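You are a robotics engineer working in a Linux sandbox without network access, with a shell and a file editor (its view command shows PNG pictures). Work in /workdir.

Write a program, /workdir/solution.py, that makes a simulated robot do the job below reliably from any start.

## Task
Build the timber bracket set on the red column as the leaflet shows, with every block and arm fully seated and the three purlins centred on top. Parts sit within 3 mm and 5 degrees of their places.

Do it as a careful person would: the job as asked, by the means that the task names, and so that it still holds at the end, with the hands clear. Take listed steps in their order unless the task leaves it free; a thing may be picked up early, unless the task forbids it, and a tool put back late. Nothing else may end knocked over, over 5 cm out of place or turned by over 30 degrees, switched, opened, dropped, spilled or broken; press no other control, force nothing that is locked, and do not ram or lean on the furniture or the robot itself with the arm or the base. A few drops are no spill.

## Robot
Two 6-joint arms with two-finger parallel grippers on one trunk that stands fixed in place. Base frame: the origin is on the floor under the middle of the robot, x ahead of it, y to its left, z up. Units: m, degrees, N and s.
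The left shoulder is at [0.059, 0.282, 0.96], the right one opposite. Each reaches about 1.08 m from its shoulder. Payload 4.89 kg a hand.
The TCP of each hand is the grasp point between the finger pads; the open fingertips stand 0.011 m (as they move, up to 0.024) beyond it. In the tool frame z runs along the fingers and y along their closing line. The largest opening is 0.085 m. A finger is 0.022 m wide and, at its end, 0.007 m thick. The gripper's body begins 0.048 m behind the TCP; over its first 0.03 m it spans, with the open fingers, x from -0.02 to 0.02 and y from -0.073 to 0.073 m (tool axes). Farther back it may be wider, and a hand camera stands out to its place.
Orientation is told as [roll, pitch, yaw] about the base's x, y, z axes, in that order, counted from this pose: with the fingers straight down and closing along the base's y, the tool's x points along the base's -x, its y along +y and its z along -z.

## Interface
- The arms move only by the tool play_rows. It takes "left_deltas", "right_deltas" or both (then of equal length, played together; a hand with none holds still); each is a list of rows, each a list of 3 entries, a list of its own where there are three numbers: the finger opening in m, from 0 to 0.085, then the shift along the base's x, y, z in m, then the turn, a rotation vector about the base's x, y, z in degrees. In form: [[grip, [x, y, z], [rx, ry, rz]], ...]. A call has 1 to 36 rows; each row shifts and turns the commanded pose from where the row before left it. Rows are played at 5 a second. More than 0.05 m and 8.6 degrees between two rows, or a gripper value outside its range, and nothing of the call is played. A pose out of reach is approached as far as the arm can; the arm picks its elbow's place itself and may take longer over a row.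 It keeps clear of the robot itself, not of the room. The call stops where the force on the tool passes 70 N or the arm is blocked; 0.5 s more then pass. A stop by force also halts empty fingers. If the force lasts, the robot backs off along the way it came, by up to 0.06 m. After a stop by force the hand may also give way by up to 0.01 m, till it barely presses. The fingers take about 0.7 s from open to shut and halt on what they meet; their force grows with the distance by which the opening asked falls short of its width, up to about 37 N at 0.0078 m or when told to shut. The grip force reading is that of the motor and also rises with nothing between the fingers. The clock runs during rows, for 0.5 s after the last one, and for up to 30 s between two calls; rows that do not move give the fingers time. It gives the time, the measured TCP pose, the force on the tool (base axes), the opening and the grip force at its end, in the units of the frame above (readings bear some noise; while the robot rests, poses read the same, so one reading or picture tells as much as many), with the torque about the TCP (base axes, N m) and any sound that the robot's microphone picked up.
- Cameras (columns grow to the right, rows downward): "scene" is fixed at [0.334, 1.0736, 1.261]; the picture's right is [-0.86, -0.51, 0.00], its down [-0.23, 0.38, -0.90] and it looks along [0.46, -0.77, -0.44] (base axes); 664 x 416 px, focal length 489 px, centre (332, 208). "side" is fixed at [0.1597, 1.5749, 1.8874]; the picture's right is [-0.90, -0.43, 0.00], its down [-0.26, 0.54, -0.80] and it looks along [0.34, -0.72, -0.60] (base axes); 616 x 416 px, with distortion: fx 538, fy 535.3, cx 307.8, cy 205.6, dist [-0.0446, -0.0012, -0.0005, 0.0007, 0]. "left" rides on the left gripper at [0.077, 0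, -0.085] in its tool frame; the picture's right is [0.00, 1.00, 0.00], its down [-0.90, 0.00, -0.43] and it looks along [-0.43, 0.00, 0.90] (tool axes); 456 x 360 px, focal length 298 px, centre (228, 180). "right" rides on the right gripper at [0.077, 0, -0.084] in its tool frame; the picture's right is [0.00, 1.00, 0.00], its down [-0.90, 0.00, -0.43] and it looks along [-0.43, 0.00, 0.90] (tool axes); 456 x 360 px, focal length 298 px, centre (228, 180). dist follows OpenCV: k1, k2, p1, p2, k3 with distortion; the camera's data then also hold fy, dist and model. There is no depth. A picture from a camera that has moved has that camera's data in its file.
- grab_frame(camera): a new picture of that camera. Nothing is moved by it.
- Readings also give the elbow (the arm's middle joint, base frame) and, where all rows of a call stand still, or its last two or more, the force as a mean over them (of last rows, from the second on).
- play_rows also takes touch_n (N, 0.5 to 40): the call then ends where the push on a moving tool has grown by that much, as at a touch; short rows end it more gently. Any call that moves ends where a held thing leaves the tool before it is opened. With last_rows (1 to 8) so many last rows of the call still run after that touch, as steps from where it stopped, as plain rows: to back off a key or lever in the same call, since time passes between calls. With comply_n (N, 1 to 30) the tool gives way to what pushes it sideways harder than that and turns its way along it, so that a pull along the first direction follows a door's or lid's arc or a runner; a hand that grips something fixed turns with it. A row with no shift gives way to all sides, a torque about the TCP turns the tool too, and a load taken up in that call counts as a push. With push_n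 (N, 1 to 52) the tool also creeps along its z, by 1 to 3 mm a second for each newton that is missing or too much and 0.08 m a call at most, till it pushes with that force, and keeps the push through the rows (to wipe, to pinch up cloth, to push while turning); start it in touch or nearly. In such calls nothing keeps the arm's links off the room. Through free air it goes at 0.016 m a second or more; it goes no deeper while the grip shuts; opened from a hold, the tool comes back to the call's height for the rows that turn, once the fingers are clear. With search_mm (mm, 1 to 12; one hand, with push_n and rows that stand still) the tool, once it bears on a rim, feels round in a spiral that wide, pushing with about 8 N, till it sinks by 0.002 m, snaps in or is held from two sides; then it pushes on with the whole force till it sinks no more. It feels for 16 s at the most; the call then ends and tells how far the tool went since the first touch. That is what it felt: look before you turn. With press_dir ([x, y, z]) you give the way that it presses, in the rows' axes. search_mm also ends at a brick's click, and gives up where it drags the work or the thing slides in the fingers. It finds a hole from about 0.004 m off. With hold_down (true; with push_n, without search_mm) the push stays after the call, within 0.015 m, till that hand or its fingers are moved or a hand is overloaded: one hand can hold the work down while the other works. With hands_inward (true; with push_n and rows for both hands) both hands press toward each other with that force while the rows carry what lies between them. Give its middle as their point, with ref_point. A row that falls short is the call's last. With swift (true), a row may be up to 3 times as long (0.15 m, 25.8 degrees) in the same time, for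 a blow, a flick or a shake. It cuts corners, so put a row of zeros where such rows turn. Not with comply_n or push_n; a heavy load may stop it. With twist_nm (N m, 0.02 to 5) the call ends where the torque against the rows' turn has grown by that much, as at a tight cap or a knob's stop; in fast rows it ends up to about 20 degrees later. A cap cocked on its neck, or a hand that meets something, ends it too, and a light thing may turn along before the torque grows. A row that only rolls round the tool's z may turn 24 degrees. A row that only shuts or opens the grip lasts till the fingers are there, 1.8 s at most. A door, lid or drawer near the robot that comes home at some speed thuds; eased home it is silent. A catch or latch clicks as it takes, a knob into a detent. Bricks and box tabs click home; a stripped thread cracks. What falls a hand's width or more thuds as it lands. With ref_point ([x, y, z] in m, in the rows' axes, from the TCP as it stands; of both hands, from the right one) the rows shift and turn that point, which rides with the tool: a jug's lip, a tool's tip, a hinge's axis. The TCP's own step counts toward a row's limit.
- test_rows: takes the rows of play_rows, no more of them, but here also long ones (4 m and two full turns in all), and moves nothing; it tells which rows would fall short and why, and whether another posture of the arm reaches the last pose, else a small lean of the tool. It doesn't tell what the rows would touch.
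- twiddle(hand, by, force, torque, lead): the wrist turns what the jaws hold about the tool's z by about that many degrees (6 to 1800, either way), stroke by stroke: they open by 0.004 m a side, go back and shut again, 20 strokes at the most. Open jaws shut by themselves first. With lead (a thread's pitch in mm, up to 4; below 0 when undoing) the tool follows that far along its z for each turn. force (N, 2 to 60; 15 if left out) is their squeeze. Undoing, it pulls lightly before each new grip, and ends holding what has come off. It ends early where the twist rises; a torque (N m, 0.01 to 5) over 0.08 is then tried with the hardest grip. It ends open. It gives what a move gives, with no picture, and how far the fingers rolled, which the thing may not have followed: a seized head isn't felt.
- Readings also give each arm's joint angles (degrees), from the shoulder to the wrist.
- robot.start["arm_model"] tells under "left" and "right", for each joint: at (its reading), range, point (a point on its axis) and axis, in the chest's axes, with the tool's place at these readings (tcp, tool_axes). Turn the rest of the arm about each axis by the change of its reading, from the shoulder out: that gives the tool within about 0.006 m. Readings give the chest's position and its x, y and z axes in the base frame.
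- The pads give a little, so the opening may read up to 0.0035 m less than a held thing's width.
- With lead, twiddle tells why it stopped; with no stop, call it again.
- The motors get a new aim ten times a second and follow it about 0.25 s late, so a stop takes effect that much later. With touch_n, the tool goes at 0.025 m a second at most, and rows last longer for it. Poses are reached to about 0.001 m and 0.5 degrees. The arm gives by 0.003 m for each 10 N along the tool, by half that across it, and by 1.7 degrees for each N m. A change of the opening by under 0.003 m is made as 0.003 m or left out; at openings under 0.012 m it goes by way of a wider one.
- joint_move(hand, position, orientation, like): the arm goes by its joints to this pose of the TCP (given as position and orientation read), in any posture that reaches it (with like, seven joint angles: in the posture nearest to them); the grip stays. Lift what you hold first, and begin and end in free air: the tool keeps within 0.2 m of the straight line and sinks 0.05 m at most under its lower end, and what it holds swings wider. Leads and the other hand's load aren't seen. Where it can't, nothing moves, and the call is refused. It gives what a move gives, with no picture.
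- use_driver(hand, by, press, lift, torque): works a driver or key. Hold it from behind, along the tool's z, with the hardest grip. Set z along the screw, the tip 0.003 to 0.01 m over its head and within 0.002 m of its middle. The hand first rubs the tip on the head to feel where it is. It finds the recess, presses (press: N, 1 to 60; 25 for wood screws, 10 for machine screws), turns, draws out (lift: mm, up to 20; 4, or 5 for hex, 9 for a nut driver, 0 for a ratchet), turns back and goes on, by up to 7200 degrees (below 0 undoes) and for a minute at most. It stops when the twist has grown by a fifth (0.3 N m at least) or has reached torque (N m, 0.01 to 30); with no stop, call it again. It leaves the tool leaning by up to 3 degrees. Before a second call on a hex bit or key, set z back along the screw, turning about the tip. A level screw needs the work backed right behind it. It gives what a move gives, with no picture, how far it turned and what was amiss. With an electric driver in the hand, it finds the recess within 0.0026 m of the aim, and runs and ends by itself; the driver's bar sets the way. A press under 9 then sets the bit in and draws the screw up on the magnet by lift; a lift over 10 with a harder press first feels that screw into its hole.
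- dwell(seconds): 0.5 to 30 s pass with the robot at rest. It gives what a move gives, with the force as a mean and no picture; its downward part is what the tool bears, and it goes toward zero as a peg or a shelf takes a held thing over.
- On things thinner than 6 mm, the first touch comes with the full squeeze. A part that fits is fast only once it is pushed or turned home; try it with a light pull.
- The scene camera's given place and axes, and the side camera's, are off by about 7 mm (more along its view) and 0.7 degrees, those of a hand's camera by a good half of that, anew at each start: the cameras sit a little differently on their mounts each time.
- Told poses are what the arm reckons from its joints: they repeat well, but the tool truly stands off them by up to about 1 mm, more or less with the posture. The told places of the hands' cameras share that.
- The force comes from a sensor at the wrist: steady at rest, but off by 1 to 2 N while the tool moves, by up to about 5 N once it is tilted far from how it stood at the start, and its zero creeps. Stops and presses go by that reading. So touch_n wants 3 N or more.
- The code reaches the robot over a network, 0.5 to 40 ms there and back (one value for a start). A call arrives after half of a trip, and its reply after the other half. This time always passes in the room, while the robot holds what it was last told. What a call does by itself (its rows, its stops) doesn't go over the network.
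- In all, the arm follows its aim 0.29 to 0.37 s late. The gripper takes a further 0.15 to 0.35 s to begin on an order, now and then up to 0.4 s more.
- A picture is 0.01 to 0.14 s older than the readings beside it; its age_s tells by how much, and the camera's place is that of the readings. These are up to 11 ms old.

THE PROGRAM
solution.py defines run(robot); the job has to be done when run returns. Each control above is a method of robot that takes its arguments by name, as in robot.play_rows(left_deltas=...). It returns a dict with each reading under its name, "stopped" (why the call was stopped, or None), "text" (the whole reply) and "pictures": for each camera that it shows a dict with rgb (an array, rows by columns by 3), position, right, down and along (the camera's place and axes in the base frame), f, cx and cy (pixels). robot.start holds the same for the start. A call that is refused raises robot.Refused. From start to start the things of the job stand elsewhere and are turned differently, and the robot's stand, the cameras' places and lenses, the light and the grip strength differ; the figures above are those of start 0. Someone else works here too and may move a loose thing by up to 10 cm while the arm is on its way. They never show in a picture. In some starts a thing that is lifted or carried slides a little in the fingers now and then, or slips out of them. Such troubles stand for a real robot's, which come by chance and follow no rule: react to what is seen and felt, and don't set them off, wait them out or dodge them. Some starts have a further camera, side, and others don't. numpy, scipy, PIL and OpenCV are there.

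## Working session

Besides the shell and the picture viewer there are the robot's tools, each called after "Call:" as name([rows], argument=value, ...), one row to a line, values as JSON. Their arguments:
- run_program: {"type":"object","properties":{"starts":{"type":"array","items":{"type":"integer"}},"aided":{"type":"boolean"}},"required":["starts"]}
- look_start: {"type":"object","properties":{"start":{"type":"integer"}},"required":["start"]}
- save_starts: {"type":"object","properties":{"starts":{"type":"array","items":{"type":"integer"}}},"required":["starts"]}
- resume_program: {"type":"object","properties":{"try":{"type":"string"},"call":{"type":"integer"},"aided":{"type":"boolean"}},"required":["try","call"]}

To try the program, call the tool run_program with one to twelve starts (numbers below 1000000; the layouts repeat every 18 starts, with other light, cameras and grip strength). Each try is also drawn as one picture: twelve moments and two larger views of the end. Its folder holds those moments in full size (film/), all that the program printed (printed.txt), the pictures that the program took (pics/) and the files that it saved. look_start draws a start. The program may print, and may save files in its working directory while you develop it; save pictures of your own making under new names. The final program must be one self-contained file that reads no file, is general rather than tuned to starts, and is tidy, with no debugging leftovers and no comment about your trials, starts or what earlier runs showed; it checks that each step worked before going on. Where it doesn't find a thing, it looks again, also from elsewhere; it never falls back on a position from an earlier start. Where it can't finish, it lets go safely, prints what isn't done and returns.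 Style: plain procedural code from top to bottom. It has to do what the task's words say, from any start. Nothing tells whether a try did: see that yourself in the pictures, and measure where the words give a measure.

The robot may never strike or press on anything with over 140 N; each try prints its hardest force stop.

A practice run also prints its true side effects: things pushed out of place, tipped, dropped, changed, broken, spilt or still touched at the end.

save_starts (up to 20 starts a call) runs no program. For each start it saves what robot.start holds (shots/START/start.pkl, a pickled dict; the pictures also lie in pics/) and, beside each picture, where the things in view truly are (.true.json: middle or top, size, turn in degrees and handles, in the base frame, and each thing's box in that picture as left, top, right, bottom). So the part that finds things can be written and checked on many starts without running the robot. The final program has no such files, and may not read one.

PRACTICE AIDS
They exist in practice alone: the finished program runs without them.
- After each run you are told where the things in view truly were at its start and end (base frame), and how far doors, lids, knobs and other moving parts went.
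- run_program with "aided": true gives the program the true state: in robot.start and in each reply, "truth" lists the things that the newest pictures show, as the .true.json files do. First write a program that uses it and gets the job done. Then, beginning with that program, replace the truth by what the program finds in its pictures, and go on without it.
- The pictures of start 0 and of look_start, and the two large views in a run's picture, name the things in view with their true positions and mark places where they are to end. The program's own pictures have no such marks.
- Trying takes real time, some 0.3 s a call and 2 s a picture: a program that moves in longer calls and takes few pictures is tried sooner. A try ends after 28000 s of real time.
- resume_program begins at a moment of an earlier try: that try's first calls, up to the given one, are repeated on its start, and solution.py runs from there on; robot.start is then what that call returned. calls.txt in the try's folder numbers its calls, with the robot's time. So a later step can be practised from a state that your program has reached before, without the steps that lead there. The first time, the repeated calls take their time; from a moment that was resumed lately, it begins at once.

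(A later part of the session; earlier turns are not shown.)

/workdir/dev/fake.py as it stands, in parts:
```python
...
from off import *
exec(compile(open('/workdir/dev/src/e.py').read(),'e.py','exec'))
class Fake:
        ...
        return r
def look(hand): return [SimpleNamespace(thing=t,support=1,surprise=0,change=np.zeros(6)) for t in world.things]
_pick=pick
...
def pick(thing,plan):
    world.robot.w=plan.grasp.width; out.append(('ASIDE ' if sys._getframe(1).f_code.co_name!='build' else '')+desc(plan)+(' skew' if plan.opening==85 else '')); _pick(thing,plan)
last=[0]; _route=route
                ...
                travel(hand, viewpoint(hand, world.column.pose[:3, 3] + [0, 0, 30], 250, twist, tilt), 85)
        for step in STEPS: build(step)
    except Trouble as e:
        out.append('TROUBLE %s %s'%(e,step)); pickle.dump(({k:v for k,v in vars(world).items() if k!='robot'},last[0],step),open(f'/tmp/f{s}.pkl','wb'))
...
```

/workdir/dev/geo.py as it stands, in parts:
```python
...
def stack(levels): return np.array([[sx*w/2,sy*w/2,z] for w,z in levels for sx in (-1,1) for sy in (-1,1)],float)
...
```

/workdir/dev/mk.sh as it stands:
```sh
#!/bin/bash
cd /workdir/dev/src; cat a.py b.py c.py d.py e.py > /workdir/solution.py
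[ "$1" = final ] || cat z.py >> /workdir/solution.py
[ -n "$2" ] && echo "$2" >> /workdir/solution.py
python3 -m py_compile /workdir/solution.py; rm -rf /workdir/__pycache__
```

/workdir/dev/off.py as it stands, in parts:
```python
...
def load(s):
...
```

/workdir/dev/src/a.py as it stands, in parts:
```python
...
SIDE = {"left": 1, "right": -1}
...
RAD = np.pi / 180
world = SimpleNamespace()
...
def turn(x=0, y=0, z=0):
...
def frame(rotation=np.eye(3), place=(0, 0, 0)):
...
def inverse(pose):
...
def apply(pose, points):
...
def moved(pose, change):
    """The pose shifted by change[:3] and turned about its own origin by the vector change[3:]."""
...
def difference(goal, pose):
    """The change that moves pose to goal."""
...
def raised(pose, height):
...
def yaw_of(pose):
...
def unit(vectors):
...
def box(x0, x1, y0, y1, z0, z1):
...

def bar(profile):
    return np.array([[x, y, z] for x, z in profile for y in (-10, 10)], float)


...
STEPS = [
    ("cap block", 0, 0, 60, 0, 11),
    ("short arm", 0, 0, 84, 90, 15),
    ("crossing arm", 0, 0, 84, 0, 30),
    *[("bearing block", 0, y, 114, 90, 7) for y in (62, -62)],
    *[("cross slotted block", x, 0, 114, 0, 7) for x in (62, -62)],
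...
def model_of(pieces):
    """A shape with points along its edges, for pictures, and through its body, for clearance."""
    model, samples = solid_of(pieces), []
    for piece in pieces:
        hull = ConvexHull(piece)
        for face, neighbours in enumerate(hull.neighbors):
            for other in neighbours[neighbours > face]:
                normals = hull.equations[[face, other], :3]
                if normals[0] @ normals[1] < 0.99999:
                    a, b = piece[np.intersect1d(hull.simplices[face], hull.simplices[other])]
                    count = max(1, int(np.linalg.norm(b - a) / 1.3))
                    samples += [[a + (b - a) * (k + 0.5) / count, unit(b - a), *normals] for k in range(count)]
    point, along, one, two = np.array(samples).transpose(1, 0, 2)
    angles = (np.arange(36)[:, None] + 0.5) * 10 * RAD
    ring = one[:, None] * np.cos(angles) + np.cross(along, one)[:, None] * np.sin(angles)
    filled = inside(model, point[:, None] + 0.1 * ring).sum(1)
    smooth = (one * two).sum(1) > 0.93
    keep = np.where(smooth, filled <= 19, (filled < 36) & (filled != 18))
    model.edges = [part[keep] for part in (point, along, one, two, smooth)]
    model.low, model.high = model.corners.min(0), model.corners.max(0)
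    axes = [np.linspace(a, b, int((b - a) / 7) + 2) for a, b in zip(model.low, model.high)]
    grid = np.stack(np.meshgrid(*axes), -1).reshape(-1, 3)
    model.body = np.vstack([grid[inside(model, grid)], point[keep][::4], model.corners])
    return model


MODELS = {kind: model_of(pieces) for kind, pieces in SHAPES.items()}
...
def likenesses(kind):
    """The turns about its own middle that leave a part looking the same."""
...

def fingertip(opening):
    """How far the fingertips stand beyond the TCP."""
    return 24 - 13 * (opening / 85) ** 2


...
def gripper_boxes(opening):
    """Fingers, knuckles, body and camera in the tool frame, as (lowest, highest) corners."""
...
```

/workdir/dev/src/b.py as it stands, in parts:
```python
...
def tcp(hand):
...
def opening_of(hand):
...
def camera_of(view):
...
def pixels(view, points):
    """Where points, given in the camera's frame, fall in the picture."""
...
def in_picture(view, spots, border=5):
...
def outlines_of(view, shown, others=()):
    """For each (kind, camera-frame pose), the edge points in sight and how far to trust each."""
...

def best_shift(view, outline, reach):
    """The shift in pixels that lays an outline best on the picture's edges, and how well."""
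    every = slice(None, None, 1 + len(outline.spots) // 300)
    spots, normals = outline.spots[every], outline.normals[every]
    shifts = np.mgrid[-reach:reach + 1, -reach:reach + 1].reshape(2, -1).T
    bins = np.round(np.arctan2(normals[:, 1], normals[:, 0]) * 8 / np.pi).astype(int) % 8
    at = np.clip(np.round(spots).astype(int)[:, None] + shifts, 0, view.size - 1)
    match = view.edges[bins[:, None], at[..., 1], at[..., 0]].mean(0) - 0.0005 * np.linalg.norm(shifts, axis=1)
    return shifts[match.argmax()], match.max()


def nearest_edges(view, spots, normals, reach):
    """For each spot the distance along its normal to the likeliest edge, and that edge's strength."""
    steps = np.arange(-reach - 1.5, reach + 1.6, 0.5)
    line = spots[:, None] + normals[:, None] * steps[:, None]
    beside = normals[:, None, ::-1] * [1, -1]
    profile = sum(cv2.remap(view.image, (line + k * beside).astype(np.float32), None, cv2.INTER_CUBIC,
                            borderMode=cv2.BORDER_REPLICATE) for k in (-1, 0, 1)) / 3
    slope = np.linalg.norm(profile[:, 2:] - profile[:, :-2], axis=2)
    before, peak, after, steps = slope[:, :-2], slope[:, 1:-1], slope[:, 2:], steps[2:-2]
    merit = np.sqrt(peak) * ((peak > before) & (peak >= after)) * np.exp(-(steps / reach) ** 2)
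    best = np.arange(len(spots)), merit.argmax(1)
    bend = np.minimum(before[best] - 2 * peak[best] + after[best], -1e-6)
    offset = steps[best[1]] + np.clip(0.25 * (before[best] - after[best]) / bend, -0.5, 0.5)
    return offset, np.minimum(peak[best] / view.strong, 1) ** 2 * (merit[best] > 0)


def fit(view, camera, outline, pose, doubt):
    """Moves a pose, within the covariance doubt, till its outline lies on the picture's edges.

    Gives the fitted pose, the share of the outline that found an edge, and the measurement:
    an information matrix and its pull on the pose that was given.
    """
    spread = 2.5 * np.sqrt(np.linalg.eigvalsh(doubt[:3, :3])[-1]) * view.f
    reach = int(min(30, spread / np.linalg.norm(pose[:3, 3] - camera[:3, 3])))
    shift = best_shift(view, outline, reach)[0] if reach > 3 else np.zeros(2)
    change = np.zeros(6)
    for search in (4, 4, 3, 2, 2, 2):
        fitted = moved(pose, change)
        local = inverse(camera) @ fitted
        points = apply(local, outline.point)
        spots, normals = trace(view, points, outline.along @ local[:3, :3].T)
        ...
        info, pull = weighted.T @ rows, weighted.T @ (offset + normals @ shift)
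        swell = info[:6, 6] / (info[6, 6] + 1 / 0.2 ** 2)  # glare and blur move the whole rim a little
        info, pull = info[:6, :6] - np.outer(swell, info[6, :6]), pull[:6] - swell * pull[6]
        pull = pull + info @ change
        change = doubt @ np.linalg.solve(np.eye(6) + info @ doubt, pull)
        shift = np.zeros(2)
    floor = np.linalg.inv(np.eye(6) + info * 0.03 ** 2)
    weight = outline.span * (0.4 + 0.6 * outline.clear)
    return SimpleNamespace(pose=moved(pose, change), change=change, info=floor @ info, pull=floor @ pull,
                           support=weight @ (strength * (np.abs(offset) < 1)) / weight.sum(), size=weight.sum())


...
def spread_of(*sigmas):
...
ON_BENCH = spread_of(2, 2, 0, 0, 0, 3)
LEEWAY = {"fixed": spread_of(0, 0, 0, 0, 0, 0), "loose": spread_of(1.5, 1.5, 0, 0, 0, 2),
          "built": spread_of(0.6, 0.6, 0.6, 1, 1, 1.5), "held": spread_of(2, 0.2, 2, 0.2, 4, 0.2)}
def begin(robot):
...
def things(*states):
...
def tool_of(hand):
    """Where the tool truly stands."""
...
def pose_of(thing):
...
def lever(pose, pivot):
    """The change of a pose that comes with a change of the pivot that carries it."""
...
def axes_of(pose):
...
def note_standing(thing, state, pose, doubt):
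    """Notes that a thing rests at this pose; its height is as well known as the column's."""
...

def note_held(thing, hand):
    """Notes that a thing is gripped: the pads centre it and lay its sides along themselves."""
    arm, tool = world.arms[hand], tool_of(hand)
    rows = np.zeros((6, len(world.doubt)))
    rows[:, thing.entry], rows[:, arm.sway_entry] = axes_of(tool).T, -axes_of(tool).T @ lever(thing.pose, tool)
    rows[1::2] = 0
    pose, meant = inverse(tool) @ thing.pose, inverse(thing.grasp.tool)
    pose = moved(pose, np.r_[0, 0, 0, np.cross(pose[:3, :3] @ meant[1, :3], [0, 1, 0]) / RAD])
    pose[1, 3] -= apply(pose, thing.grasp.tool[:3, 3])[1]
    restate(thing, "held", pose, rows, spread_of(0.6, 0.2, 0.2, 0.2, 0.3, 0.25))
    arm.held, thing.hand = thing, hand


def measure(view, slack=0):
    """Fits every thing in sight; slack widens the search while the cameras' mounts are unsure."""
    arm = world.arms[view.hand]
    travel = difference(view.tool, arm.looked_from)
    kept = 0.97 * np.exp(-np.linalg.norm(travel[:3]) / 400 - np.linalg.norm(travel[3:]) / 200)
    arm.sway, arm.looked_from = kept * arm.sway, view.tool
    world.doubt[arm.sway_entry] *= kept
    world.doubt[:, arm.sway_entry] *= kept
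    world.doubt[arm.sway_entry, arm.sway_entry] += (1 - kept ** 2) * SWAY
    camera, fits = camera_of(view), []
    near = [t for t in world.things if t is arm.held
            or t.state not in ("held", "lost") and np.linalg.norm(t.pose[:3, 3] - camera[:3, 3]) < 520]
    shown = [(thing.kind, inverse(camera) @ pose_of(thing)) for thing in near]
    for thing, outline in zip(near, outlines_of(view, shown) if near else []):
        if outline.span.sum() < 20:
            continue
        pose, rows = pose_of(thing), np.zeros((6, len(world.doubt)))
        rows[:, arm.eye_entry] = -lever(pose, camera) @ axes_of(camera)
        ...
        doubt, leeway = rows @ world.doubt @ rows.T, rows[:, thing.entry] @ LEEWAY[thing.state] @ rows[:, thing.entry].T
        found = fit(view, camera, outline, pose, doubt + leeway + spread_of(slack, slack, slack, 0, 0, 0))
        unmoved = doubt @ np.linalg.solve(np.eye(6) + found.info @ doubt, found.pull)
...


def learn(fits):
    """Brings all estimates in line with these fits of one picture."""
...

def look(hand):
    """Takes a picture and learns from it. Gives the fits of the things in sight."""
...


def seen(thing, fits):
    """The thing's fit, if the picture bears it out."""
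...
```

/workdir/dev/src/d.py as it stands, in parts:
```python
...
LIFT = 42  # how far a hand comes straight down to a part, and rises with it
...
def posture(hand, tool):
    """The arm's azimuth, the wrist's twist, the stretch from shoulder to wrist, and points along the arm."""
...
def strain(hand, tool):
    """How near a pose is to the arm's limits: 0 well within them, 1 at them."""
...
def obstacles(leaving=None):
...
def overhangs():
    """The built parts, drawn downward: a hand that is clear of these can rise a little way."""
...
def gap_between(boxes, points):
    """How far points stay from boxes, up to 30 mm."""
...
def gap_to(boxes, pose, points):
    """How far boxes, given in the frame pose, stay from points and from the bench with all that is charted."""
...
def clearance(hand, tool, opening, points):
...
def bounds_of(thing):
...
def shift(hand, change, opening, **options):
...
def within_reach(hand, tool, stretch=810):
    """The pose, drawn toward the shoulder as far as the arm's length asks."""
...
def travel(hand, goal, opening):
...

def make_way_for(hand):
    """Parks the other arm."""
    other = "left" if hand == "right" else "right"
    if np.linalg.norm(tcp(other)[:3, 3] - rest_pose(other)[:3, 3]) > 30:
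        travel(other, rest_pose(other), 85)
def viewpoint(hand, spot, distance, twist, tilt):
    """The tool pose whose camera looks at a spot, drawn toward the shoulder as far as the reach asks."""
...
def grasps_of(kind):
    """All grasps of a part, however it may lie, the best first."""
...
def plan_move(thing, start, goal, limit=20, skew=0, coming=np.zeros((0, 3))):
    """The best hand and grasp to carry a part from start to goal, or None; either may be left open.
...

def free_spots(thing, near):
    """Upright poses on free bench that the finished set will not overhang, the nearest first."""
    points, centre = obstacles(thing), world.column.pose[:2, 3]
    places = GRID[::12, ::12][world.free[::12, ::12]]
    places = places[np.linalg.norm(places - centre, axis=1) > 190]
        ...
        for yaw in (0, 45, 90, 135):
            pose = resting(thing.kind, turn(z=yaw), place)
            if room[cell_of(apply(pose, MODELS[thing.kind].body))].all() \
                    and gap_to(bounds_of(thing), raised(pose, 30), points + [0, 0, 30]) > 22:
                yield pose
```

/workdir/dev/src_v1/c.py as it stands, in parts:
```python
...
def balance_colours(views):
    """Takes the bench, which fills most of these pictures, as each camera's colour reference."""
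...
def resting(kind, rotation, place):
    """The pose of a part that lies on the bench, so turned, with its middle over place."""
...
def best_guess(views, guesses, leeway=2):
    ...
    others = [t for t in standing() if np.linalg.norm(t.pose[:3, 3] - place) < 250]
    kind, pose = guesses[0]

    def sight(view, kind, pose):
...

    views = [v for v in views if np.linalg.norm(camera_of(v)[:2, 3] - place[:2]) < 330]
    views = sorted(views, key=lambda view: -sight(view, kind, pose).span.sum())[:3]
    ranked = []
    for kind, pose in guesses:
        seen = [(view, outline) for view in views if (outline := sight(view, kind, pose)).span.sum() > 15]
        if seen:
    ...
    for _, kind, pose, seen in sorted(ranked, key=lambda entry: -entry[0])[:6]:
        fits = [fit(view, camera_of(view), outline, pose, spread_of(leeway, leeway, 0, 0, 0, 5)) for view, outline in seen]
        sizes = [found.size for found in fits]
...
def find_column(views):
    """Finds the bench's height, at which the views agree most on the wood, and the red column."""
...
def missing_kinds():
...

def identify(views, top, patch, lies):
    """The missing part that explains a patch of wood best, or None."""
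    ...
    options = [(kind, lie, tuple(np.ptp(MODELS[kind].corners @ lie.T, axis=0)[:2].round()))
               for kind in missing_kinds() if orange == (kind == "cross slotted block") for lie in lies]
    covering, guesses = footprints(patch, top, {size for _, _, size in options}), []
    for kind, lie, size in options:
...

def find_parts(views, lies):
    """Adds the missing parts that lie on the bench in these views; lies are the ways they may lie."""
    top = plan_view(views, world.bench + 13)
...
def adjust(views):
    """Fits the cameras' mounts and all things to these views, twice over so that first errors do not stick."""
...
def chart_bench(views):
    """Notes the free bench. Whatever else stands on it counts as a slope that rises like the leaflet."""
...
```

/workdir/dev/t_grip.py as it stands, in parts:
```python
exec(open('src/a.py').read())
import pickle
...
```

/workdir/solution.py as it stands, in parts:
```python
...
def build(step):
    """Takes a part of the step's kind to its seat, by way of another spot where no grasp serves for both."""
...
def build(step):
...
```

```bash
cd /workdir/dev; python3 - <<'E'
s=open('src/b.py').read()
old=s[s.index('def best_shift('):s.index('def nearest_edges(')]
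new='''def directions(normals):
    return np.round(np.arctan2(normals[:, 1], normals[:, 0]) * 8 / np.pi).astype(int) % 8


def best_shift(view, outline, reach):
    """The shift in pixels that lays an outline best on the picture's edges, and how well."""
    every = slice(None, None, 1 + len(outline.spots) // 300)
    shifts = np.mgrid[-reach:reach + 1, -reach:reach + 1].reshape(2, -1).T
    at = np.clip(np.round(outline.spots[every]).astype(int)[:, None] + shifts, 0, view.size - 1)
    match = view.edges[directions(outline.normals[every])[:, None], at[..., 1], at[..., 0]].mean(0)
    match -= 0.0005 * np.linalg.norm(shifts, axis=1)
    return shifts[match.argmax()], match.max()


def hunt(sights, pose, doubt):
    """Searches far round a pose, within the covariance doubt, for the best match in these (view, outline) sights."""
    random, changes = np.random.default_rng(0), np.zeros((1, 6))
    for scale, blur in ((1, 4), (0.35, 2.5), (0.12, 1.3), (0.04, 0.6)):
        tries = random.choice(changes, 3000) + scale * random.multivariate_normal(np.zeros(6), doubt, 3000)
        changes = np.vstack([changes, tries])
        spins = Rotation.from_rotvec(changes[:, 3:], degrees=True).as_matrix() @ pose[:3, :3]
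        match = -0.002 * len(sights) * (changes @ np.linalg.pinv(doubt, 1e-6) * changes).sum(1)
        for view, outline in sights:
            every = slice(None, None, 1 + len(outline.spots) // 150)
            points = outline.point[every] @ spins.transpose(0, 2, 1) + pose[:3, 3] + changes[:, None, :3]
            spots = pixels(view, apply(inverse(camera_of(view)), points))
            at = np.clip(np.round(spots).astype(int), 0, view.size - 1)
            edges = np.array([cv2.GaussianBlur(layer, (0, 0), blur) for layer in view.edges]) * max(1, blur)
            strength = edges[directions(outline.normals[every]), at[..., 1], at[..., 0]]
            match += np.where(in_picture(view, spots, 0), np.minimum(strength, 1), 0.3).mean(1)
        changes = changes[np.argsort(-match)[:40]]
    return moved(pose, changes[0])


'''
s=s.replace(old,new)
s=s.replace('def fit(view, camera, outline, pose, doubt):','def fit(view, outline, pose, doubt):').replace('''    spread = 2.5 * np.sqrt''','''    camera = camera_of(view)
    spread = 2.5 * np.sqrt''').replace('fit(view, camera, outline, pose, doubt + leeway','fit(view, outline, pose, doubt + leeway')
s=s.replace('''    return SimpleNamespace(pose=moved(pose, change), change=change, info=floor @ info, pull=floor @ pull,
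''','''    return SimpleNamespace(pose=moved(pose, change), change=change, info=floor @ info, pull=floor @ pull,
                           outline=outline, doubt=doubt,
''')
old=s[s.index('def look('):s.index('def seen(')]
new='''def outline_of(view, kind, pose, others):
    """The outline of a part at this pose, as far as the fingers and these other things leave it in sight."""
    local = inverse(camera_of(view))
    return outlines_of(view, [(kind, local @ pose)], [(t.kind, local @ pose_of(t)) for t in others])[0]


def relocate(view, found, fits):
    """Searches for a part that has slid in the fingers or been displaced on the stack. Tells whether it had."""
    thing, pose, tool = found.thing, pose_of(found.thing), tool_of(view.hand)
    slide = lever(pose, tool @ frame(place=(0, 0, 10))) @ axes_of(tool)
    doubt = slide @ spread_of(5, 0, 6, 0, 12, 0) @ slide.T if thing.state == "held" else spread_of(3, 3, 3, 4, 4, 4)
    pose = hunt([(view, found.outline)], pose, doubt)
    outline = outline_of(view, thing.kind, pose, [other.thing for other in fits if other is not found])
    if outline.span.sum() < 40:
        return False
    again = fit(view, outline, pose, found.doubt)
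    if again.support < max(0.72, found.support + (0.04 if thing.state == "held" else 0.15)):
        return False
    thing.pose = inverse(tool) @ again.pose if thing.state == "held" else again.pose
    world.doubt[thing.entry, thing.entry] += LEEWAY[thing.state]
    return True


def look(hand):
    """Takes a picture and learns from it. Gives the fits of the things in sight."""
    view = snapshot(hand)
    fits = measure(view)
    for state, enough in (("held", 0.85), ("built", 0.7)):
        if sum(relocate(view, f, fits) for f in fits if f.thing.state == state and f.support < enough and f.size > 50):
            fits = measure(view)
    good = [found for found in fits if found.support > 0.6]
    for found in good:
        if found.surprise > 25:
            world.doubt[found.thing.entry, found.thing.entry] += LEEWAY[found.thing.state]
    learn(good)
    return fits


'''
s=s.replace(old,new)
open('src/b.py','w').write(s)

s=open('src/c.py').read()
old=s[s.index('    kind, pose = guesses[0]\n'):s.index('    ranked = []')]
new='''    views = [v for v in views if np.linalg.norm(camera_of(v)[:2, 3] - place[:2]) < 330]
    views = sorted(views, key=lambda view: -outline_of(view, *guesses[0], others).span.sum())[:3]
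'''
s=s.replace(old,new).replace("(outline := sight(view, kind, pose))","(outline := outline_of(view, kind, pose, others))").replace("fit(view, camera_of(view), outline","fit(view, outline")
s=s.replace("def identify(views, top, patch, lies):","def identify(views, top, patch, fallen):").replace("""== (kind == "cross slotted block") for lie in lies]""","""== (kind == "cross slotted block")
               for lie in lies_of(kind)[:None if fallen else 1]]""")
s=s.replace('''def find_parts(views, lies):
    """Adds the missing parts that lie on the bench in these views; lies are the ways they may lie."""''','''def find_parts(views, fallen):
    """Adds the missing parts that these views show on the bench: upright, or with fallen in any way."""''').replace("identify(views, top, patch, lies)","identify(views, top, patch, fallen)")
open('src/c.py','w').write(s)

s=open('src/a.py').read()
s=s.replace('''def fingertip(''','''def lies_of(kind):
    """The ways in which a part can lie on the bench, upright first."""
    if "purlin" in kind:
        return [np.eye(3)]
    lies = [turn(x=roll) for roll in ((0, 90, 62, 180) if "block" in kind else (0, 90, 180))]
    return lies + ([turn(y=90), turn(y=62)] if kind == "bearing block" else [])


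def fingertip(''')
open('src/a.py','w').write(s)

s=open('src/d.py').read()
s=s.replace('''def free_spots(thing, near):
    """Upright poses on free bench that the finished set will not overhang, the nearest first."""
    points, centre = obstacles(thing), world.column.pose[:2, 3]
''','''def free_spots(thing, lie=np.eye(3)):
    """Poses on free bench that the finished set will not overhang, the handiest first."""
    points, centre = obstacles(thing), world.column.pose[:2, 3]
    near = (pose_of(thing)[:2, 3] + centre) / 2 - [120, 0]
''').replace("resting(thing.kind, turn(z=yaw), place)","resting(thing.kind, turn(z=yaw) @ lie, place)")
s=s.replace("gap_to(bounds_of(thing), raised(pose, 30), points + [0, 0, 30]) > 22","gap_between(bounds_of(thing), apply(inverse(pose), points)) > 22")
open('src/d.py','w').write(s)
E
cat > src/e.py <<'E'


# ---------------------------------------------------------------- looking about

def sweep(hand, spots):
    """Pictures straight down on these spots of the bench, from well above everything."""
    make_way_for(hand)
    views = []
    for spot in spots:
        travel(hand, viewpoint(hand, np.array([*spot, world.bench]), 370, 160, 25), 85)
        views.append(snapshot(hand))
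    return views


def sweep_bench():
    views = []
    for hand, rows in (("left", (200, 390, 580, 770)), ("right", (20, -170, -360))):
        views += sweep(hand, [(700, y) for y in rows] + [(920, y) for y in rows[::-1]])
    return views


def circle(hand, height):
    """Leads a camera round the column, and stops at four places."""
    make_way_for(hand)
    for twist, tilt in ((90, 10), (0, -12), (-80, 10), (-150, 25)):
        travel(hand, viewpoint(hand, world.column.pose[:3, 3] + [0, 0, height], 250, twist, tilt), 85)
        yield


def explore():
    """Finds the column, calibrates both cameras on it, finds the parts and charts the bench."""
    overview = sweep_bench()
    balance_colours(overview)
    find_column(overview)
    adjust(overview)
    find_parts(overview, fallen=False)
    chart_bench(overview)
    adjust([snapshot(hand) for hand in ("right", "left") for _ in circle(hand, 30)] + overview)
    search(overview)
    chart_bench(overview)


def support_of(thing, fits):
    """How well these fits bear a thing out; 1 if it was not in sight."""
    mine = [found for found in fits if found.thing is thing]
    return np.average([f.support for f in mine], weights=[f.size for f in mine]) if mine else 1


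def search(views):
    """Gives up the loose parts that these views do not bear out, and looks in them for all that is lost."""
    fits = []
    for view in views:
        fresh = measure(view)
        learn([found for found in fresh if found.support > 0.7 and found.surprise < 25])
        fits += fresh
    for thing in things("loose"):
        if support_of(thing, fits) < 0.7:
            thing.state = "lost"
    find_parts(views, fallen=True)


def look_for_lost():
    """Looks round the places where parts were last known, and then over the whole bench."""
    for thing in things("lost"):
        if thing.state == "lost" and thing.pose[0, 3] > 0:
            x, y, _ = thing.pose[:3, 3]
            search(sweep("left" if y > 100 else "right",
                         [(x + dx, y + dy) for dx, dy in ((-90, -70), (-90, 70), (50, 70), (50, -70))]))
    if things("lost"):
        search(sweep_bench())


# ---------------------------------------------------------------- taking and leaving parts

def grip(thing, hand, grasp):
    """Shuts the fingers, and tells whether they hold the part by its width."""
    play(hand, [tcp(hand)], 0)
    return abs(opening_of(hand) - grasp.width) < 4


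def pick(thing, plan):
    hand, opening, tool = plan.hand, plan.opening, plan.grip @ plan.grasp.tool
    make_way_for(hand)
    travel(hand, raised(thing.pose @ tool, LIFT), opening)
    fits = look(hand)
    if not seen(thing, fits) or support_of(thing, fits) < 0.7:
        thing.state = "lost"
        raise Trouble(f"a {thing.kind} is not where it was")
    shift(hand, difference(raised(thing.pose @ tool, LIFT - 6), tool_of(hand)), opening)
    if shift(hand, difference(thing.pose @ tool, tool_of(hand)), opening, touch_n=6) or not grip(thing, hand, plan.grasp):
        play(hand, [tcp(hand)], opening)
        shift(hand, [0, 0, LIFT, 0, 0, 0], opening)
        thing.state = "lost"
        raise Trouble(f"the fingers missed a {thing.kind}")
    thing.pose = thing.pose @ plan.grip
    note_held(thing, hand, plan.grasp)
    carry(thing, [0, 0, LIFT, 0, 0, 0])


def check_held(thing):
    if opening_of(thing.hand) < 8:
        note_standing(thing, "lost", pose_of(thing), ON_BENCH)
        raise Trouble(f"a {thing.kind} slipped out of the fingers")


def check_seen(thing):
    if not seen(thing, look(thing.hand)):
        raise Trouble(f"the {thing.kind} has shifted in the fingers")


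def carry(thing, change, **options):
    """Shifts the hand that holds a part; gives why it was stopped, or None."""
    stopped = shift(thing.hand, change, 0, **options)
    check_held(thing)
    return stopped


def way_to(thing, pose):
    """The change of the hand that takes a held part to a pose."""
    return difference(pose @ inverse(thing.pose), tool_of(thing.hand))


def bring(thing, pose):
    try:
        travel(thing.hand, pose @ inverse(thing.pose), 0)
    finally:
        check_held(thing)


def can_leave(thing, pose):
    """Whether the hand can let a part go at this pose, as it now sits in the fingers."""
    tool, points = pose @ inverse(thing.pose), np.vstack([obstacles(), overhangs()])
    return strain(thing.hand, tool) < 1.1 and clearance(thing.hand, tool, thing.grasp.width + 7, points) > 0.5


def let_go(thing, state, pose, doubt):
    hand, opening = thing.hand, thing.grasp.width + 7
    play(hand, [tcp(hand)], opening)
    note_standing(thing, state, pose, doubt)
    shift(hand, [0, 0, LIFT / 2, 0, 0, 0], opening, stride=4, still=0)
    shift(hand, [0, 0, LIFT / 2, 0, 0, 0], opening)


def set_down(thing, pose):
    """Lowers a held part till it touches the bench. It then counts as lost, so that it is found anew."""
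    bring(thing, raised(pose, LIFT))
    look(thing.hand)
    carry(thing, way_to(thing, raised(pose, LIFT - 8)))
    carry(thing, [0, 0, 7 - LIFT, 0, 0, 0], stride=3, touch_n=3)
    let_go(thing, "lost", pose, ON_BENCH)


def put_away(thing):
    """Sets a held part down on free bench, upright if the grasp allows."""
    for lie in lies_of(thing.kind):
        for spot, twin in product(islice(free_spots(thing, lie), 0, 150, 5), likenesses(thing.kind)):
            if (spot @ twin @ inverse(thing.pose))[2, 2] < -0.55 and can_leave(thing, spot @ twin):
                return set_down(thing, spot @ twin)
    raise Trouble(f"there is no room for the {thing.kind}")


def move_aside(thing, seat, lie=np.eye(3)):
    """Puts a part on free bench, from where a hand takes it with ease to its seat. Tells whether it could."""
    skew = next((skew for skew in (0, 20, -20, 35, -35) if plan_move(thing, thing.pose, None, skew=skew)), None)
    ease = plan_move(thing, None, seat).cost + 1.5
    for spot in islice(free_spots(thing, lie), 0, 0 if skew is None else 200, 5):
        plan = (seat is None or plan_move(thing, spot, seat, ease)) and plan_move(thing, thing.pose, spot, skew=skew)
        if plan:
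            pick(thing, plan)
            set_down(thing, plan.goal)
            return True
    return False


# ---------------------------------------------------------------- righting a fallen part

def is_upright(thing):
    return "purlin" in thing.kind or thing.pose[2, 2] > 0.85


def meeting(thing, taker):
    """A grasp for the other hand on a held part's upper side, and the pose of the part at which both hands can meet."""
    giver, points = inverse(thing.pose), obstacles()
    fingers = apply(giver, np.linspace(0, 1, 5)[:, None, None] * 0 + surface_of(gripper_boxes(thing.grasp.width + 16))).reshape(-1, 3)
    ways = []
    for grasp, twin in product(grasps_of(thing.kind), likenesses(thing.kind)):
        tool = twin @ grasp.tool
        if tool[2, 2] < -0.8 and tool[:3, 2] @ giver[:3, 2] > -0.4:
            gap = gap_between(gripper_boxes(grasp.width + 20), apply(inverse(tool), fingers))
            ways += [(grasp.cost + (30 - gap) / 4, grasp, twin)] if gap > 12 else []
    spots = list(islice(free_spots(thing), 0, 400, 12))
    for (_, grasp, twin), spot, yaw in product(sorted(ways, key=lambda way: way[0])[:6], spots, (0, 30, -30, 60, -60)):
        one, two = giver[:3, 2], (twin @ grasp.tool)[:3, 2]
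        up, across = -unit(one + two), SIDE[taker] * unit(one - two)
        pose = frame(turn(z=yaw) @ np.array([np.cross(across, up), across, up]), spot[:3, 3] + [0, 0, 130])
        tools = (thing.hand, pose @ giver), (taker, pose @ twin @ grasp.tool)
        if all(strain(hand, tool @ back) < 0.5 and clearance(hand, tool @ back, 50, points) > 20
               for hand, tool in tools for back in (np.eye(4), frame(place=(0, 0, -100)))):
            return grasp, twin, pose
    raise Trouble(f"the hands cannot pass the {thing.kind}")


def pass_over(thing):
    """Passes a held part to the other hand, which takes it from its upper side."""
    giver, taker = thing.hand, other_hand(thing.hand)
    grasp, twin, pose = meeting(thing, taker)
    back, opening, loose = frame(place=(0, 0, -100)), grasp.width + 20, thing.grasp.width + 16
    bring(thing, pose)
    check_seen(thing)
    tool = pose_of(thing) @ twin @ grasp.tool
    travel(taker, tool @ back, opening)
    stopped = play(taker, [tool @ frame(place=(0, 0, -30))], opening) or play(taker, [tool], opening, touch_n=6)
    if stopped or not grip(thing, taker, grasp):
        play(taker, [tcp(taker)], opening)
        play(taker, [tool @ back], opening)
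        make_way_for(giver)
        check_held(thing)
        raise Trouble(f"the {taker} hand missed the {thing.kind}")
    play(giver, [tcp(giver)], loose)
    note_standing(thing, "loose", pose_of(thing) @ twin, spread_of(2, 2, 2, 1, 1, 1))
    note_held(thing, taker, grasp)
    play(giver, [tcp(giver) @ back], loose, stride=15)
    make_way_for(taker)


def set_upright(thing):
    """Turns a block over by the wrist, at most a quarter turn at a time, and a long part from hand to hand."""
    if "block" in thing.kind:
        lies = lies_of(thing.kind)[:1] if thing.pose[2, 2] > -0.5 else [turn(x=90), turn(y=90)]
        if not any(move_aside(thing, None, lie) for lie in lies):
            raise Trouble(f"a fallen {thing.kind} cannot be turned over")
        return
    plan = plan_move(thing, thing.pose, None)
    if not plan:
        raise Trouble(f"a fallen {thing.kind} is out of reach")
    pick(thing, plan)
    pass_over(thing)
    put_away(thing)


# ---------------------------------------------------------------- joining

def drawn_seat(step):
    """A step's place, as the leaflet has it."""
    return world.column.pose @ frame(turn(z=step[4]), step[1:4])


def nearest_twin(kind, pose, goal):
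    """Of the poses that look like this one, the nearest to the goal."""
    return min((pose @ twin for twin in likenesses(kind)), key=lambda twin: np.abs(twin - goal)[:3, :3].max())


def misfit(thing):
    """The change from a built part's drawn seat to its pose."""
    seat = drawn_seat(thing.step)
    return difference(nearest_twin(thing.kind, thing.pose, seat), seat)


def is_seated(thing):
    off = misfit(thing)
    return abs(off[2]) < 1.5 and np.hypot(*off[3:5]) < 2.5 and abs(off[5]) < 4 and np.hypot(*off[:2]) < 3


def true_seat(step):
    """Where a step's part fits the parts under it as they stand, the corners of those joints, and how far they sag."""
    seat, local = drawn_seat(step), inverse(drawn_seat(step))
    rows, wanted, corners, sag = [], [], [], 0
    for other in things("fixed", "built"):
        drawn = drawn_seat(other.step) if other.state == "built" else other.pose
        offset = local @ nearest_twin(other.kind, other.pose, drawn) @ inverse(drawn) @ seat
        theirs, model = apply(local @ drawn, MODELS[other.kind].corners), MODELS[step[0]]
        low, high = np.maximum(model.low, theirs.min(0)), np.minimum(model.high, theirs.max(0))
        if (high - low > 1).all():
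            joint = box(*np.c_[low, high].ravel())
            shifts = apply(offset, joint) - joint
            for axis in (1,) if other.kind == "bearing block" else (0, 1):
                rows += [[1 - axis, axis, (axis * x - (1 - axis) * y) * RAD] for x, y, _ in joint]
                wanted += list(shifts[:, axis])
            corners.append(joint)
            sag = max(sag, abs(shifts[:, 2].mean()))
    x, y, yaw = np.linalg.lstsq(np.vstack([rows, np.diag([0.1, 0.1, 0.4])]), np.r_[wanted, 0, 0, 0], rcond=None)[0]
    return SimpleNamespace(pose=seat @ frame(turn(z=yaw), (x, y, 0)), joint=np.vstack(corners), sag=sag)


def loosen_stack():
    """Allows for the loose stack having turned or shifted as a whole, and each of its parts a little by itself."""
    whole = np.zeros((len(world.doubt), 6))
    for thing in things("built"):
        whole[thing.entry] = lever(thing.pose, raised(world.column.pose, 60))
        world.doubt[thing.entry, thing.entry] += spread_of(0.1, 0.1, 0.03, 0.03, 0.03, 0.15)
    world.doubt += whole @ spread_of(0.15, 0.15, 0, 0.05, 0.05, 0.3) @ whole.T


def level_stack():
    """Takes it that the built parts rest level on each other, till a picture says otherwise."""
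    info, fits = spread_of(0, 0, 5, 7, 7, 0), []
    for thing in things("built"):
        rows = np.zeros((6, len(world.doubt)))
        rows[:, thing.entry], rows[:, world.column.entry] = np.eye(6), -np.eye(6)
        fits.append(SimpleNamespace(rows=rows, info=info, pull=-info @ misfit(thing)))
    learn(fits)


def line_up(thing, step, twin):
    """Brings a held part to rest just over its joint. The arm moves in coarse steps, so it lands anew till it is exact."""
    hand = thing.hand
    for attempt in range(25):
        seat = true_seat(step)
        if not can_leave(thing, seat.pose @ twin):
            raise Trouble(f"the {thing.kind} has slid too far in the fingers")
        over = raised(seat.pose, step[5] + 3)
        error = apply(over, seat.joint) - apply(pose_of(thing) @ inverse(twin), seat.joint)
        if attempt and np.abs(error[:, :2]).max() < 0.14 + 0.012 * attempt and np.ptp(error[:, 2]) < 0.8 \
                and abs(error[:, 2].mean()) < 1.5:
            return
        change = way_to(thing, over @ twin)
        goal = moved(tcp(hand), change * (0.6 if attempt > 2 and np.abs(change).max() < 1 else 1))
        top = within_reach(hand, moved(goal, np.array([0, 0, 30, 0, 0, -6 * np.sign(posture(hand, goal).twist)])))
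        play(hand, [top, top, goal], 0)
        check_held(thing)
        check_seen(thing)
    raise Trouble(f"the {thing.kind} could not be lined up")


def lower(thing, step, twin):
    """Lowers a lined-up part past each rim of its joint. Tells whether it went home without bearing on the stack."""
    rims = (30, 15, 9) if step[5] == 30 else (step[5],)
    for stage, height in enumerate([rim - 2.5 for rim in rims] + [0.6]):
        seat = true_seat(step)
        change = way_to(thing, raised(seat.pose, height) @ twin)
        stopped = carry(thing, change if stage else change * [0, 0, 1, 0, 0, 0], stride=2, touch_n=4)
        loosen_stack()
        check_seen(thing)
        if stopped and way_to(thing, seat.pose @ twin)[2] < -1.5 or true_seat(step).sag > seat.sag + 1:
            return False
    return True


def square_up(thing, step, twin):
    """Eases a seated part, and the loose stack with it, back toward the drawn place."""
    goal, corners = raised(drawn_seat(step), 0.6) @ twin, MODELS[thing.kind].corners
    drift = np.abs(apply(goal, corners) - apply(pose_of(thing), corners))[:, :2].max()
    if drift > 0.8:
        carry(thing, way_to(thing, goal) * min(1, 1.2 / drift), touch_n=3)
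        loosen_stack()
        check_seen(thing)


def insert(thing, step, goal):
    twin = inverse(drawn_seat(step)) @ nearest_twin(thing.kind, drawn_seat(step), goal)
    for attempt in range(5):
        level_stack()
        clear = raised(true_seat(step).pose, step[5] + 33) @ twin
        if attempt:
            carry(thing, way_to(thing, clear) * [0, 0, 1, 0, 0, 0], stride=4)
        else:
            bring(thing, clear)
        check_seen(thing)
        line_up(thing, step, twin)
        if lower(thing, step, twin):
            break
    else:
        carry(thing, [0, 0, LIFT, 0, 0, 0], stride=4)
        raise Trouble(f"the {thing.kind} does not go in")
    square_up(thing, step, twin)
    thing.step, landed = step, pose_of(thing) @ inverse(twin)
    let_go(thing, "built", frame(turn(z=yaw_of(landed)), [*landed[:2, 3], drawn_seat(step)[2, 3]]),
           spread_of(0.4, 0.4, 0.1, 0.1, 0.1, 0.6))
    loosen_stack()
    if not seen(thing, look(thing.hand)):
        thing.state = "lost"
    elif not is_seated(thing):
        thing.state = "loose"
    if thing.state != "built":
        raise Trouble(f"the {thing.kind} did not stay in its seat")


def advance(step):
    """Makes the next move toward a step: clears the way, rights or fetches a part, or sets it in."""
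    seat, kind = drawn_seat(step), step[0]
    coming = np.vstack([apply(raised(seat, -drop), MODELS[kind].body) for drop in (0, LIFT / 2, LIFT)])
    for other in things("loose"):
        if not is_upright(other):
            return set_upright(other)
        if other.kind != kind and np.linalg.norm(other.pose[:2, 3] - seat[:2, 3]) < 280:
            if not plan_move(other, other.pose, None, 7, coming=coming) and move_aside(other, None):
                return
    ready = sorted((t for t in things("loose") if t.kind == kind), key=lambda t: np.linalg.norm(t.pose[:2, 3] - seat[:2, 3]))
    for thing in ready:
        plan = plan_move(thing, thing.pose, seat, plan_move(thing, None, seat).cost + 4)
        if not plan and move_aside(thing, seat):
            return
        if plan := plan or plan_move(thing, thing.pose, seat):
            pick(thing, plan)
            return insert(thing, step, plan.goal)
    raise Trouble(f"no {kind} is within reach" if ready else f"no {kind} was found")


def inspect():
    """Looks at the set from all round. A part that is gone counts as lost, a purlin off its middle as loose."""
    hand = "left" if world.column.pose[1, 3] > 0 else "right"
    loosen_stack()
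    level_stack()
    purlins = [thing for thing in things("built") if "purlin" in thing.kind]
    for thing in purlins:
        along = np.r_[thing.pose[:3, 0], 0, 0, 0]
        world.doubt[thing.entry, thing.entry] += 5 ** 2 * np.outer(along, along)
    fits = [found for _ in circle(hand, 150) for found in look(hand)]
    for thing in things("built"):
        if support_of(thing, fits) < 0.5:
            thing.state = "lost"
    for thing in purlins:
        if thing.state == "built" and not (is_seated(thing) and abs(misfit(thing)[:3] @ thing.pose[:3, 0]) < 1.5):
            thing.state = "loose"


def open_steps():
    return [step for step in STEPS if step not in [thing.step for thing in things("built")]]


def run(robot):
    begin(robot)
    troubles = 0
    for _ in range(70):
        try:
            if things("held"):
                put_away(things("held")[0])
            elif world.column.state == "lost":
                explore()
            else:
                if things("lost"):
                    look_for_lost()
                advance(open_steps()[0])
            if not open_steps():
                inspect()
        except (Trouble, robot.Refused) as trouble:
            print(trouble)
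            troubles += 1
        if troubles > 8 or not open_steps():
            break
    for hand in SIDE:
        make_way_for(hand)
    for step in open_steps():
        print("not done:", step)
E
python3 - <<'E'
s=open('/workdir/dev/src/e.py').read()
s=s.replace("apply(giver, np.linspace(0, 1, 5)[:, None, None] * 0 + surface_of(gripper_boxes(thing.grasp.width + 16))).reshape(-1, 3)","apply(giver, np.vstack([lattice(low, high) for low, high in gripper_boxes(thing.grasp.width + 16)]))")
s=s.replace("def grip(thing, hand, grasp):","def grip(hand, grasp):").replace("grip(thing, hand, plan.grasp)","grip(hand, plan.grasp)").replace("grip(thing, taker, grasp)","grip(taker, grasp)")
open('/workdir/dev/src/e.py','w').write(s)
s=open('/workdir/dev/src/a.py').read()
s=s.replace('''    axes = [np.linspace(a, b, int((b - a) / 7) + 2) for a, b in zip(model.low, model.high)]
    grid = np.stack(np.meshgrid(*axes), -1).reshape(-1, 3)
''','''    grid = lattice(model.low, model.high)
''').replace('''def bar(profile):''','''def lattice(low, high):
    axes = [np.linspace(a, b, int((b - a) / 7) + 2) for a, b in zip(low, high)]
    return np.stack(np.meshgrid(*axes), -1).reshape(-1, 3)


def bar(profile):''')
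open('/workdir/dev/src/a.py','w').write(s)
s=open('/workdir/dev/src/b.py').read()
s=s.replace("def note_held(thing, hand):","def note_held(thing, hand, grasp):").replace("thing.grasp.tool","grasp.tool").replace("arm.held, thing.hand = thing, hand","arm.held, thing.hand, thing.grasp = thing, hand, grasp")
open('/workdir/dev/src/b.py','w').write(s)
s=open('/workdir/dev/src/d.py').read()
s=s.replace('''def make_way_for(hand):
    """Parks the other arm."""
    other = "left" if hand == "right" else "right"
''','''def other_hand(hand):
    return "left" if hand == "right" else "right"


def make_way_for(hand):
    """Parks the other arm."""
    other = other_hand(hand)
''')
open('/workdir/dev/src/d.py','w').write(s)
E
cat > src/z.py <<'E'


# ---- DEV LOGGING
import sys, pickle, time, os
np.set_printoptions(precision=2, suppress=True, linewidth=220)
_log = open("dev.txt", "w"); _n = [0]; _calls = [0]; os.makedirs("ov", exist_ok=True); _stat = dict(line=0, fail=0, reloc=0)
def say(*a): print("[%d %.0f]" % (_calls[0], world.reply.get("clock", 0)), *a, file=_log, flush=True)
def draw(view, scale=2):
    im = cv2.resize(np.clip(view.image * 1.25, 0, 255).astype(np.uint8), None, fx=scale, fy=scale, interpolation=cv2.INTER_CUBIC)
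    cam = camera_of(view)
    shown = [(t.kind, inverse(cam) @ pose_of(t)) for t in world.things if t.state != "lost" and (t.state != "held" or t.hand == view.hand)]
    for o in outlines_of(view, shown) if shown else []:
        for p in o.spots:
            x, y = np.round((p + .5) * scale - .5).astype(int); im[y:y + 2, x:x + 2] = (0, 255, 255)
    return im
_o = dict(globals())
def state(small=False):
    return {k: v for k, v in vars(world).items() if k not in ("robot", "view", "png") + (("free", "rise") if small else ())} | {"reply": {k: v for k, v in world.reply.items() if k != "pictures"}}
def view_of(hand, picture):
    pickle.dump((hand, picture | {"rgb": cv2.imencode(".png", picture["rgb"])[1]}, state(True)), open("ov/%03d.pkl" % _n[0], "wb"))
    return _o["view_of"](hand, picture)
def snapshot(hand):
    _calls[0] += 1; _n[0] += 1; world.view = _o["snapshot"](hand); world.view.n = _n[0]; return world.view
def dump(name): pickle.dump(state(), open(name, "wb"))
def look(hand):
    fits = _o["look"](hand)
    f = sys._getframe(1); f = f.f_back if f.f_code.co_name == "check_seen" else f
    _stat["line"] += f.f_code.co_name == "line_up"
    say("look", _n[0], f.f_code.co_name, "sway", world.arms[hand].sway)
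    for x in fits:
        if x.thing.state == "held" or x.support < .75 or x.surprise > 15:
            say("     %-9s %-5s sup %.2f size %3.0f surp %5.1f" % (x.thing.kind[:9], x.thing.state, x.support, x.size, x.surprise), x.change)
    t = world.arms[hand].held
    if t is not None and getattr(world, "cur", None) and t.kind == world.cur[0]:
        seat = true_seat(world.cur)
        say("   held", difference(t.pose, inverse(t.grasp.tool))[::2], "%.1f" % difference(t.pose, inverse(t.grasp.tool))[4], "off seat", difference(nearest_twin(t.kind, pose_of(t), seat.pose), seat.pose), "sag %.2f" % seat.sag)
    cv2.imwrite("ov/%03d.jpg" % _n[0], draw(world.view)[..., ::-1], [1, 85])
    return fits
def relocate(view, found, fits):
    before = found.thing.pose; r = _o["relocate"](view, found, fits)
    if r: _stat["reloc"] += 1; say("RELOCATE", found.thing.kind, found.thing.state, "sup %.2f" % found.support, difference(found.thing.pose, before))
    return r
def play(hand, poses, opening, **options):
    robot = world.robot
    class Counting:
        def play_rows(self, **k): _calls[0] += 1; return robot.play_rows(**k)
    world.robot = Counting()
    try: r = _o["play"](hand, poses, opening, **options)
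    finally: world.robot = robot
    f = sys._getframe(1)
    while f.f_code.co_name in ("shift", "carry", "travel"): f = f.f_back
    say("play", hand, f.f_code.co_name, len(poses), tcp(hand)[:3, 3], "err", np.abs(difference(poses[-1], tcp(hand))).max().round(1), "F", np.array(world.reply[hand + "_wrist_force"]), "w %.1f" % opening_of(hand), r or "")
    return r
def desc(p):
    g = p.grasp.tool; tip = g[:3, 3] + fingertip(p.grasp.width) * g[:3, 2]
    return '%s t%d o%d h%d c%.1f open %d' % (p.hand, round(np.arctan2(-g[0, 2], -g[2, 2]) / RAD), round(tip[0]), tip[2], p.cost, p.opening)
def pick(thing, plan):
    say("PICK", sys._getframe(1).f_code.co_name, thing.kind, thing.pose[:3, 3], desc(plan)); return _o["pick"](thing, plan)
def lower(*a):
    r = _o["lower"](*a)
    if not r: _stat["fail"] += 1; say("LOWER FAILED")
    return r
def advance(step):
    world.cur = step; dump("w%04d.pkl" % _calls[0]); say("STEP", STEPS.index(step), step)
    return _o["advance"](step)
def search(views):
    lost = things("lost"); before = {id(t): t.pose for t in world.things}; _o["search"](views)
    for t in world.things:
        if any(t is l for l in lost) or t.state == "lost" or np.abs(t.pose - before[id(t)]).max() > 3: say("SEARCH", t.kind, t.state, t.pose[:3, 3], t.pose[2, :3], "was", before[id(t)][:3, 3])
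    if len(views) < 8:
        for v in views: cv2.imwrite("ov/%03d.jpg" % v.n, draw(v)[..., ::-1], [1, 85])
class Trouble(Exception):
    def __init__(self, *a): super().__init__(*a); say("TROUBLE", *a)
def explore():
    _o["explore"](); say("explored", world.column.pose[:3, 3], missing_kinds())
def run(robot):
    try: _o["run"](robot)
    finally:
        dump("wend.pkl")
        for t in things("built"): say("END", t.kind, misfit(t))
        print("built", len(things("built")), "pictures", _n[0], _stat)
E
cat >> off.py <<'E'
def shot(run,n):
    hand,pic,st=pickle.load(open(f'/workdir/runs/{run}/ov/{n:03d}.pkl','rb')); vars(world).update(st)
    pic['rgb']=cv2.imdecode(pic['rgb'],1); return view_of(hand,pic)
E
python3 - <<'E'
s=open('/workdir/dev/fake.py').read()
s=s.replace("SimpleNamespace(thing=t,support=1,","SimpleNamespace(thing=t,support=1,size=100,")
s=s.replace("!='build'","!='advance'")
s=s.replace("        for step in STEPS: build(step)\n","""        for k in range(40):
            for t in things('lost'): t.state='loose'
            if not open_steps(): break
            step=open_steps()[0]; advance(step)
        inspect(); out.append('open %d'%len(open_steps()))
""")
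open('/workdir/dev/fake.py','w').write(s)
E
export OMP_NUM_THREADS=1 OPENBLAS_NUM_THREADS=1
(timeout 570 python3 fake.py "range(0,16,2)" > o1.txt 2>&1 &  timeout 570 python3 fake.py "range(1,16,2)" > o2.txt 2>&1; wait); cat o1.txt o2.txt | sed 's/[LR]-\?[0-9]*,-\?[0-9]*,[0-9]* c[0-4].[0-9]n\?/./g; s/ | //g'
```

```text
0 [820. 160.] 26s cpu 721s sim ASIDE ........ASIDE R30,24,17 c6.1........ASIDE ......open 0
2 [770.  60.] 20s cpu 642s sim ....................open 0
4 [820. 109.] 33s cpu 720s sim .....ASIDE L30,14,17 c6.1......ASIDE .....ASIDE ......open 0
6 [770.  60.] 27s cpu 689s sim ........ASIDE . skew...ASIDE ..........open 0
8 [770.  10.] 23s cpu 638s sim ..................ASIDE . skew..open 0
10 [770.  61.] 28s cpu 662s sim ..R30,33,17 c5.2........ASIDE ..........open 0
12 [770.  60.] 67s cpu 652s sim .................ASIDE L12,44,10 c7.1...open 0
14 [820.  10.] 37s cpu 725s sim ........ASIDE . skew...ASIDE R36,4,10 c5.5ASIDE ..........open 0
1 [820.  10.] 28s cpu 655s sim .....ASIDE R30,4,9 c6.5.R30,4,9 c5.4.............open 0
3 [770. 160.] 20s cpu 625s sim ....................open 0
5 [820. 110.] 53s cpu 708s sim .....R30,4,9 c5.2.L30,24,17 c5.3.ASIDE L30,60,17 c5.1..ASIDE ..........open 0
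7 [770. 110.] 25s cpu 706s sim ...........ASIDE ...ASIDE R0,0,7 c6.2.......open 0
9 [770.  60.] 20s cpu 622s sim ....................open 0
11 [770.   9.] 18s cpu 635s sim ....................open 0
13 [820. 109.] 39s cpu 783s sim ASIDE R0,0,9 c8.0......ASIDE R-30,-4,9 c10.9...ASIDE L12,60,10 c6.9..ASIDE .....ASIDE ......open 0
15 [770. -40.] 18s cpu 626s sim ....................open 0
```

```bash
cd /workdir/dev; cat > t9.py <<'E'
from off import *
from PIL import Image
vars(world).update(pickle.load(open('/workdir/runs/014_start9/wend.pkl','rb')))
ls=sorted(glob.glob('/workdir/runs/014_start9/pics/*left.png'))
p=json.load(open(ls[-1][:-3]+'json')); p['rgb']=np.array(Image.open(ls[-1]).convert('RGB'))
v=view_of('left',p)
fs=measure(v); f=[f for f in fs if f.thing.state=='held'][0]; b=f.thing.pose; t=time.time()
print(relocate(v,f,fs),time.time()-t,difference(f.thing.pose,b),pose_of(f.thing)[:3,3])
for f in measure(v): print(f.thing.kind,f.thing.state,round(f.support,2),round(f.size))
E
export OMP_NUM_THREADS=1 OPENBLAS_NUM_THREADS=1; python3 t9.py
```

```text
True 0.14858198165893555 [-1.63  0.07  4.01 -0.13  1.03  0.15] [769.79  60.33 839.91]
column fixed 0.98 230
cap block held 0.88 392
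short arm loose 1.0 24
crossing arm loose 0.98 306
short arm loose 1.0 85
bearing block loose 0.98 148
bearing block loose 0.95 119
```

```bash
cd /workdir; dev/mk.sh dev
```

```text
(no output)
```

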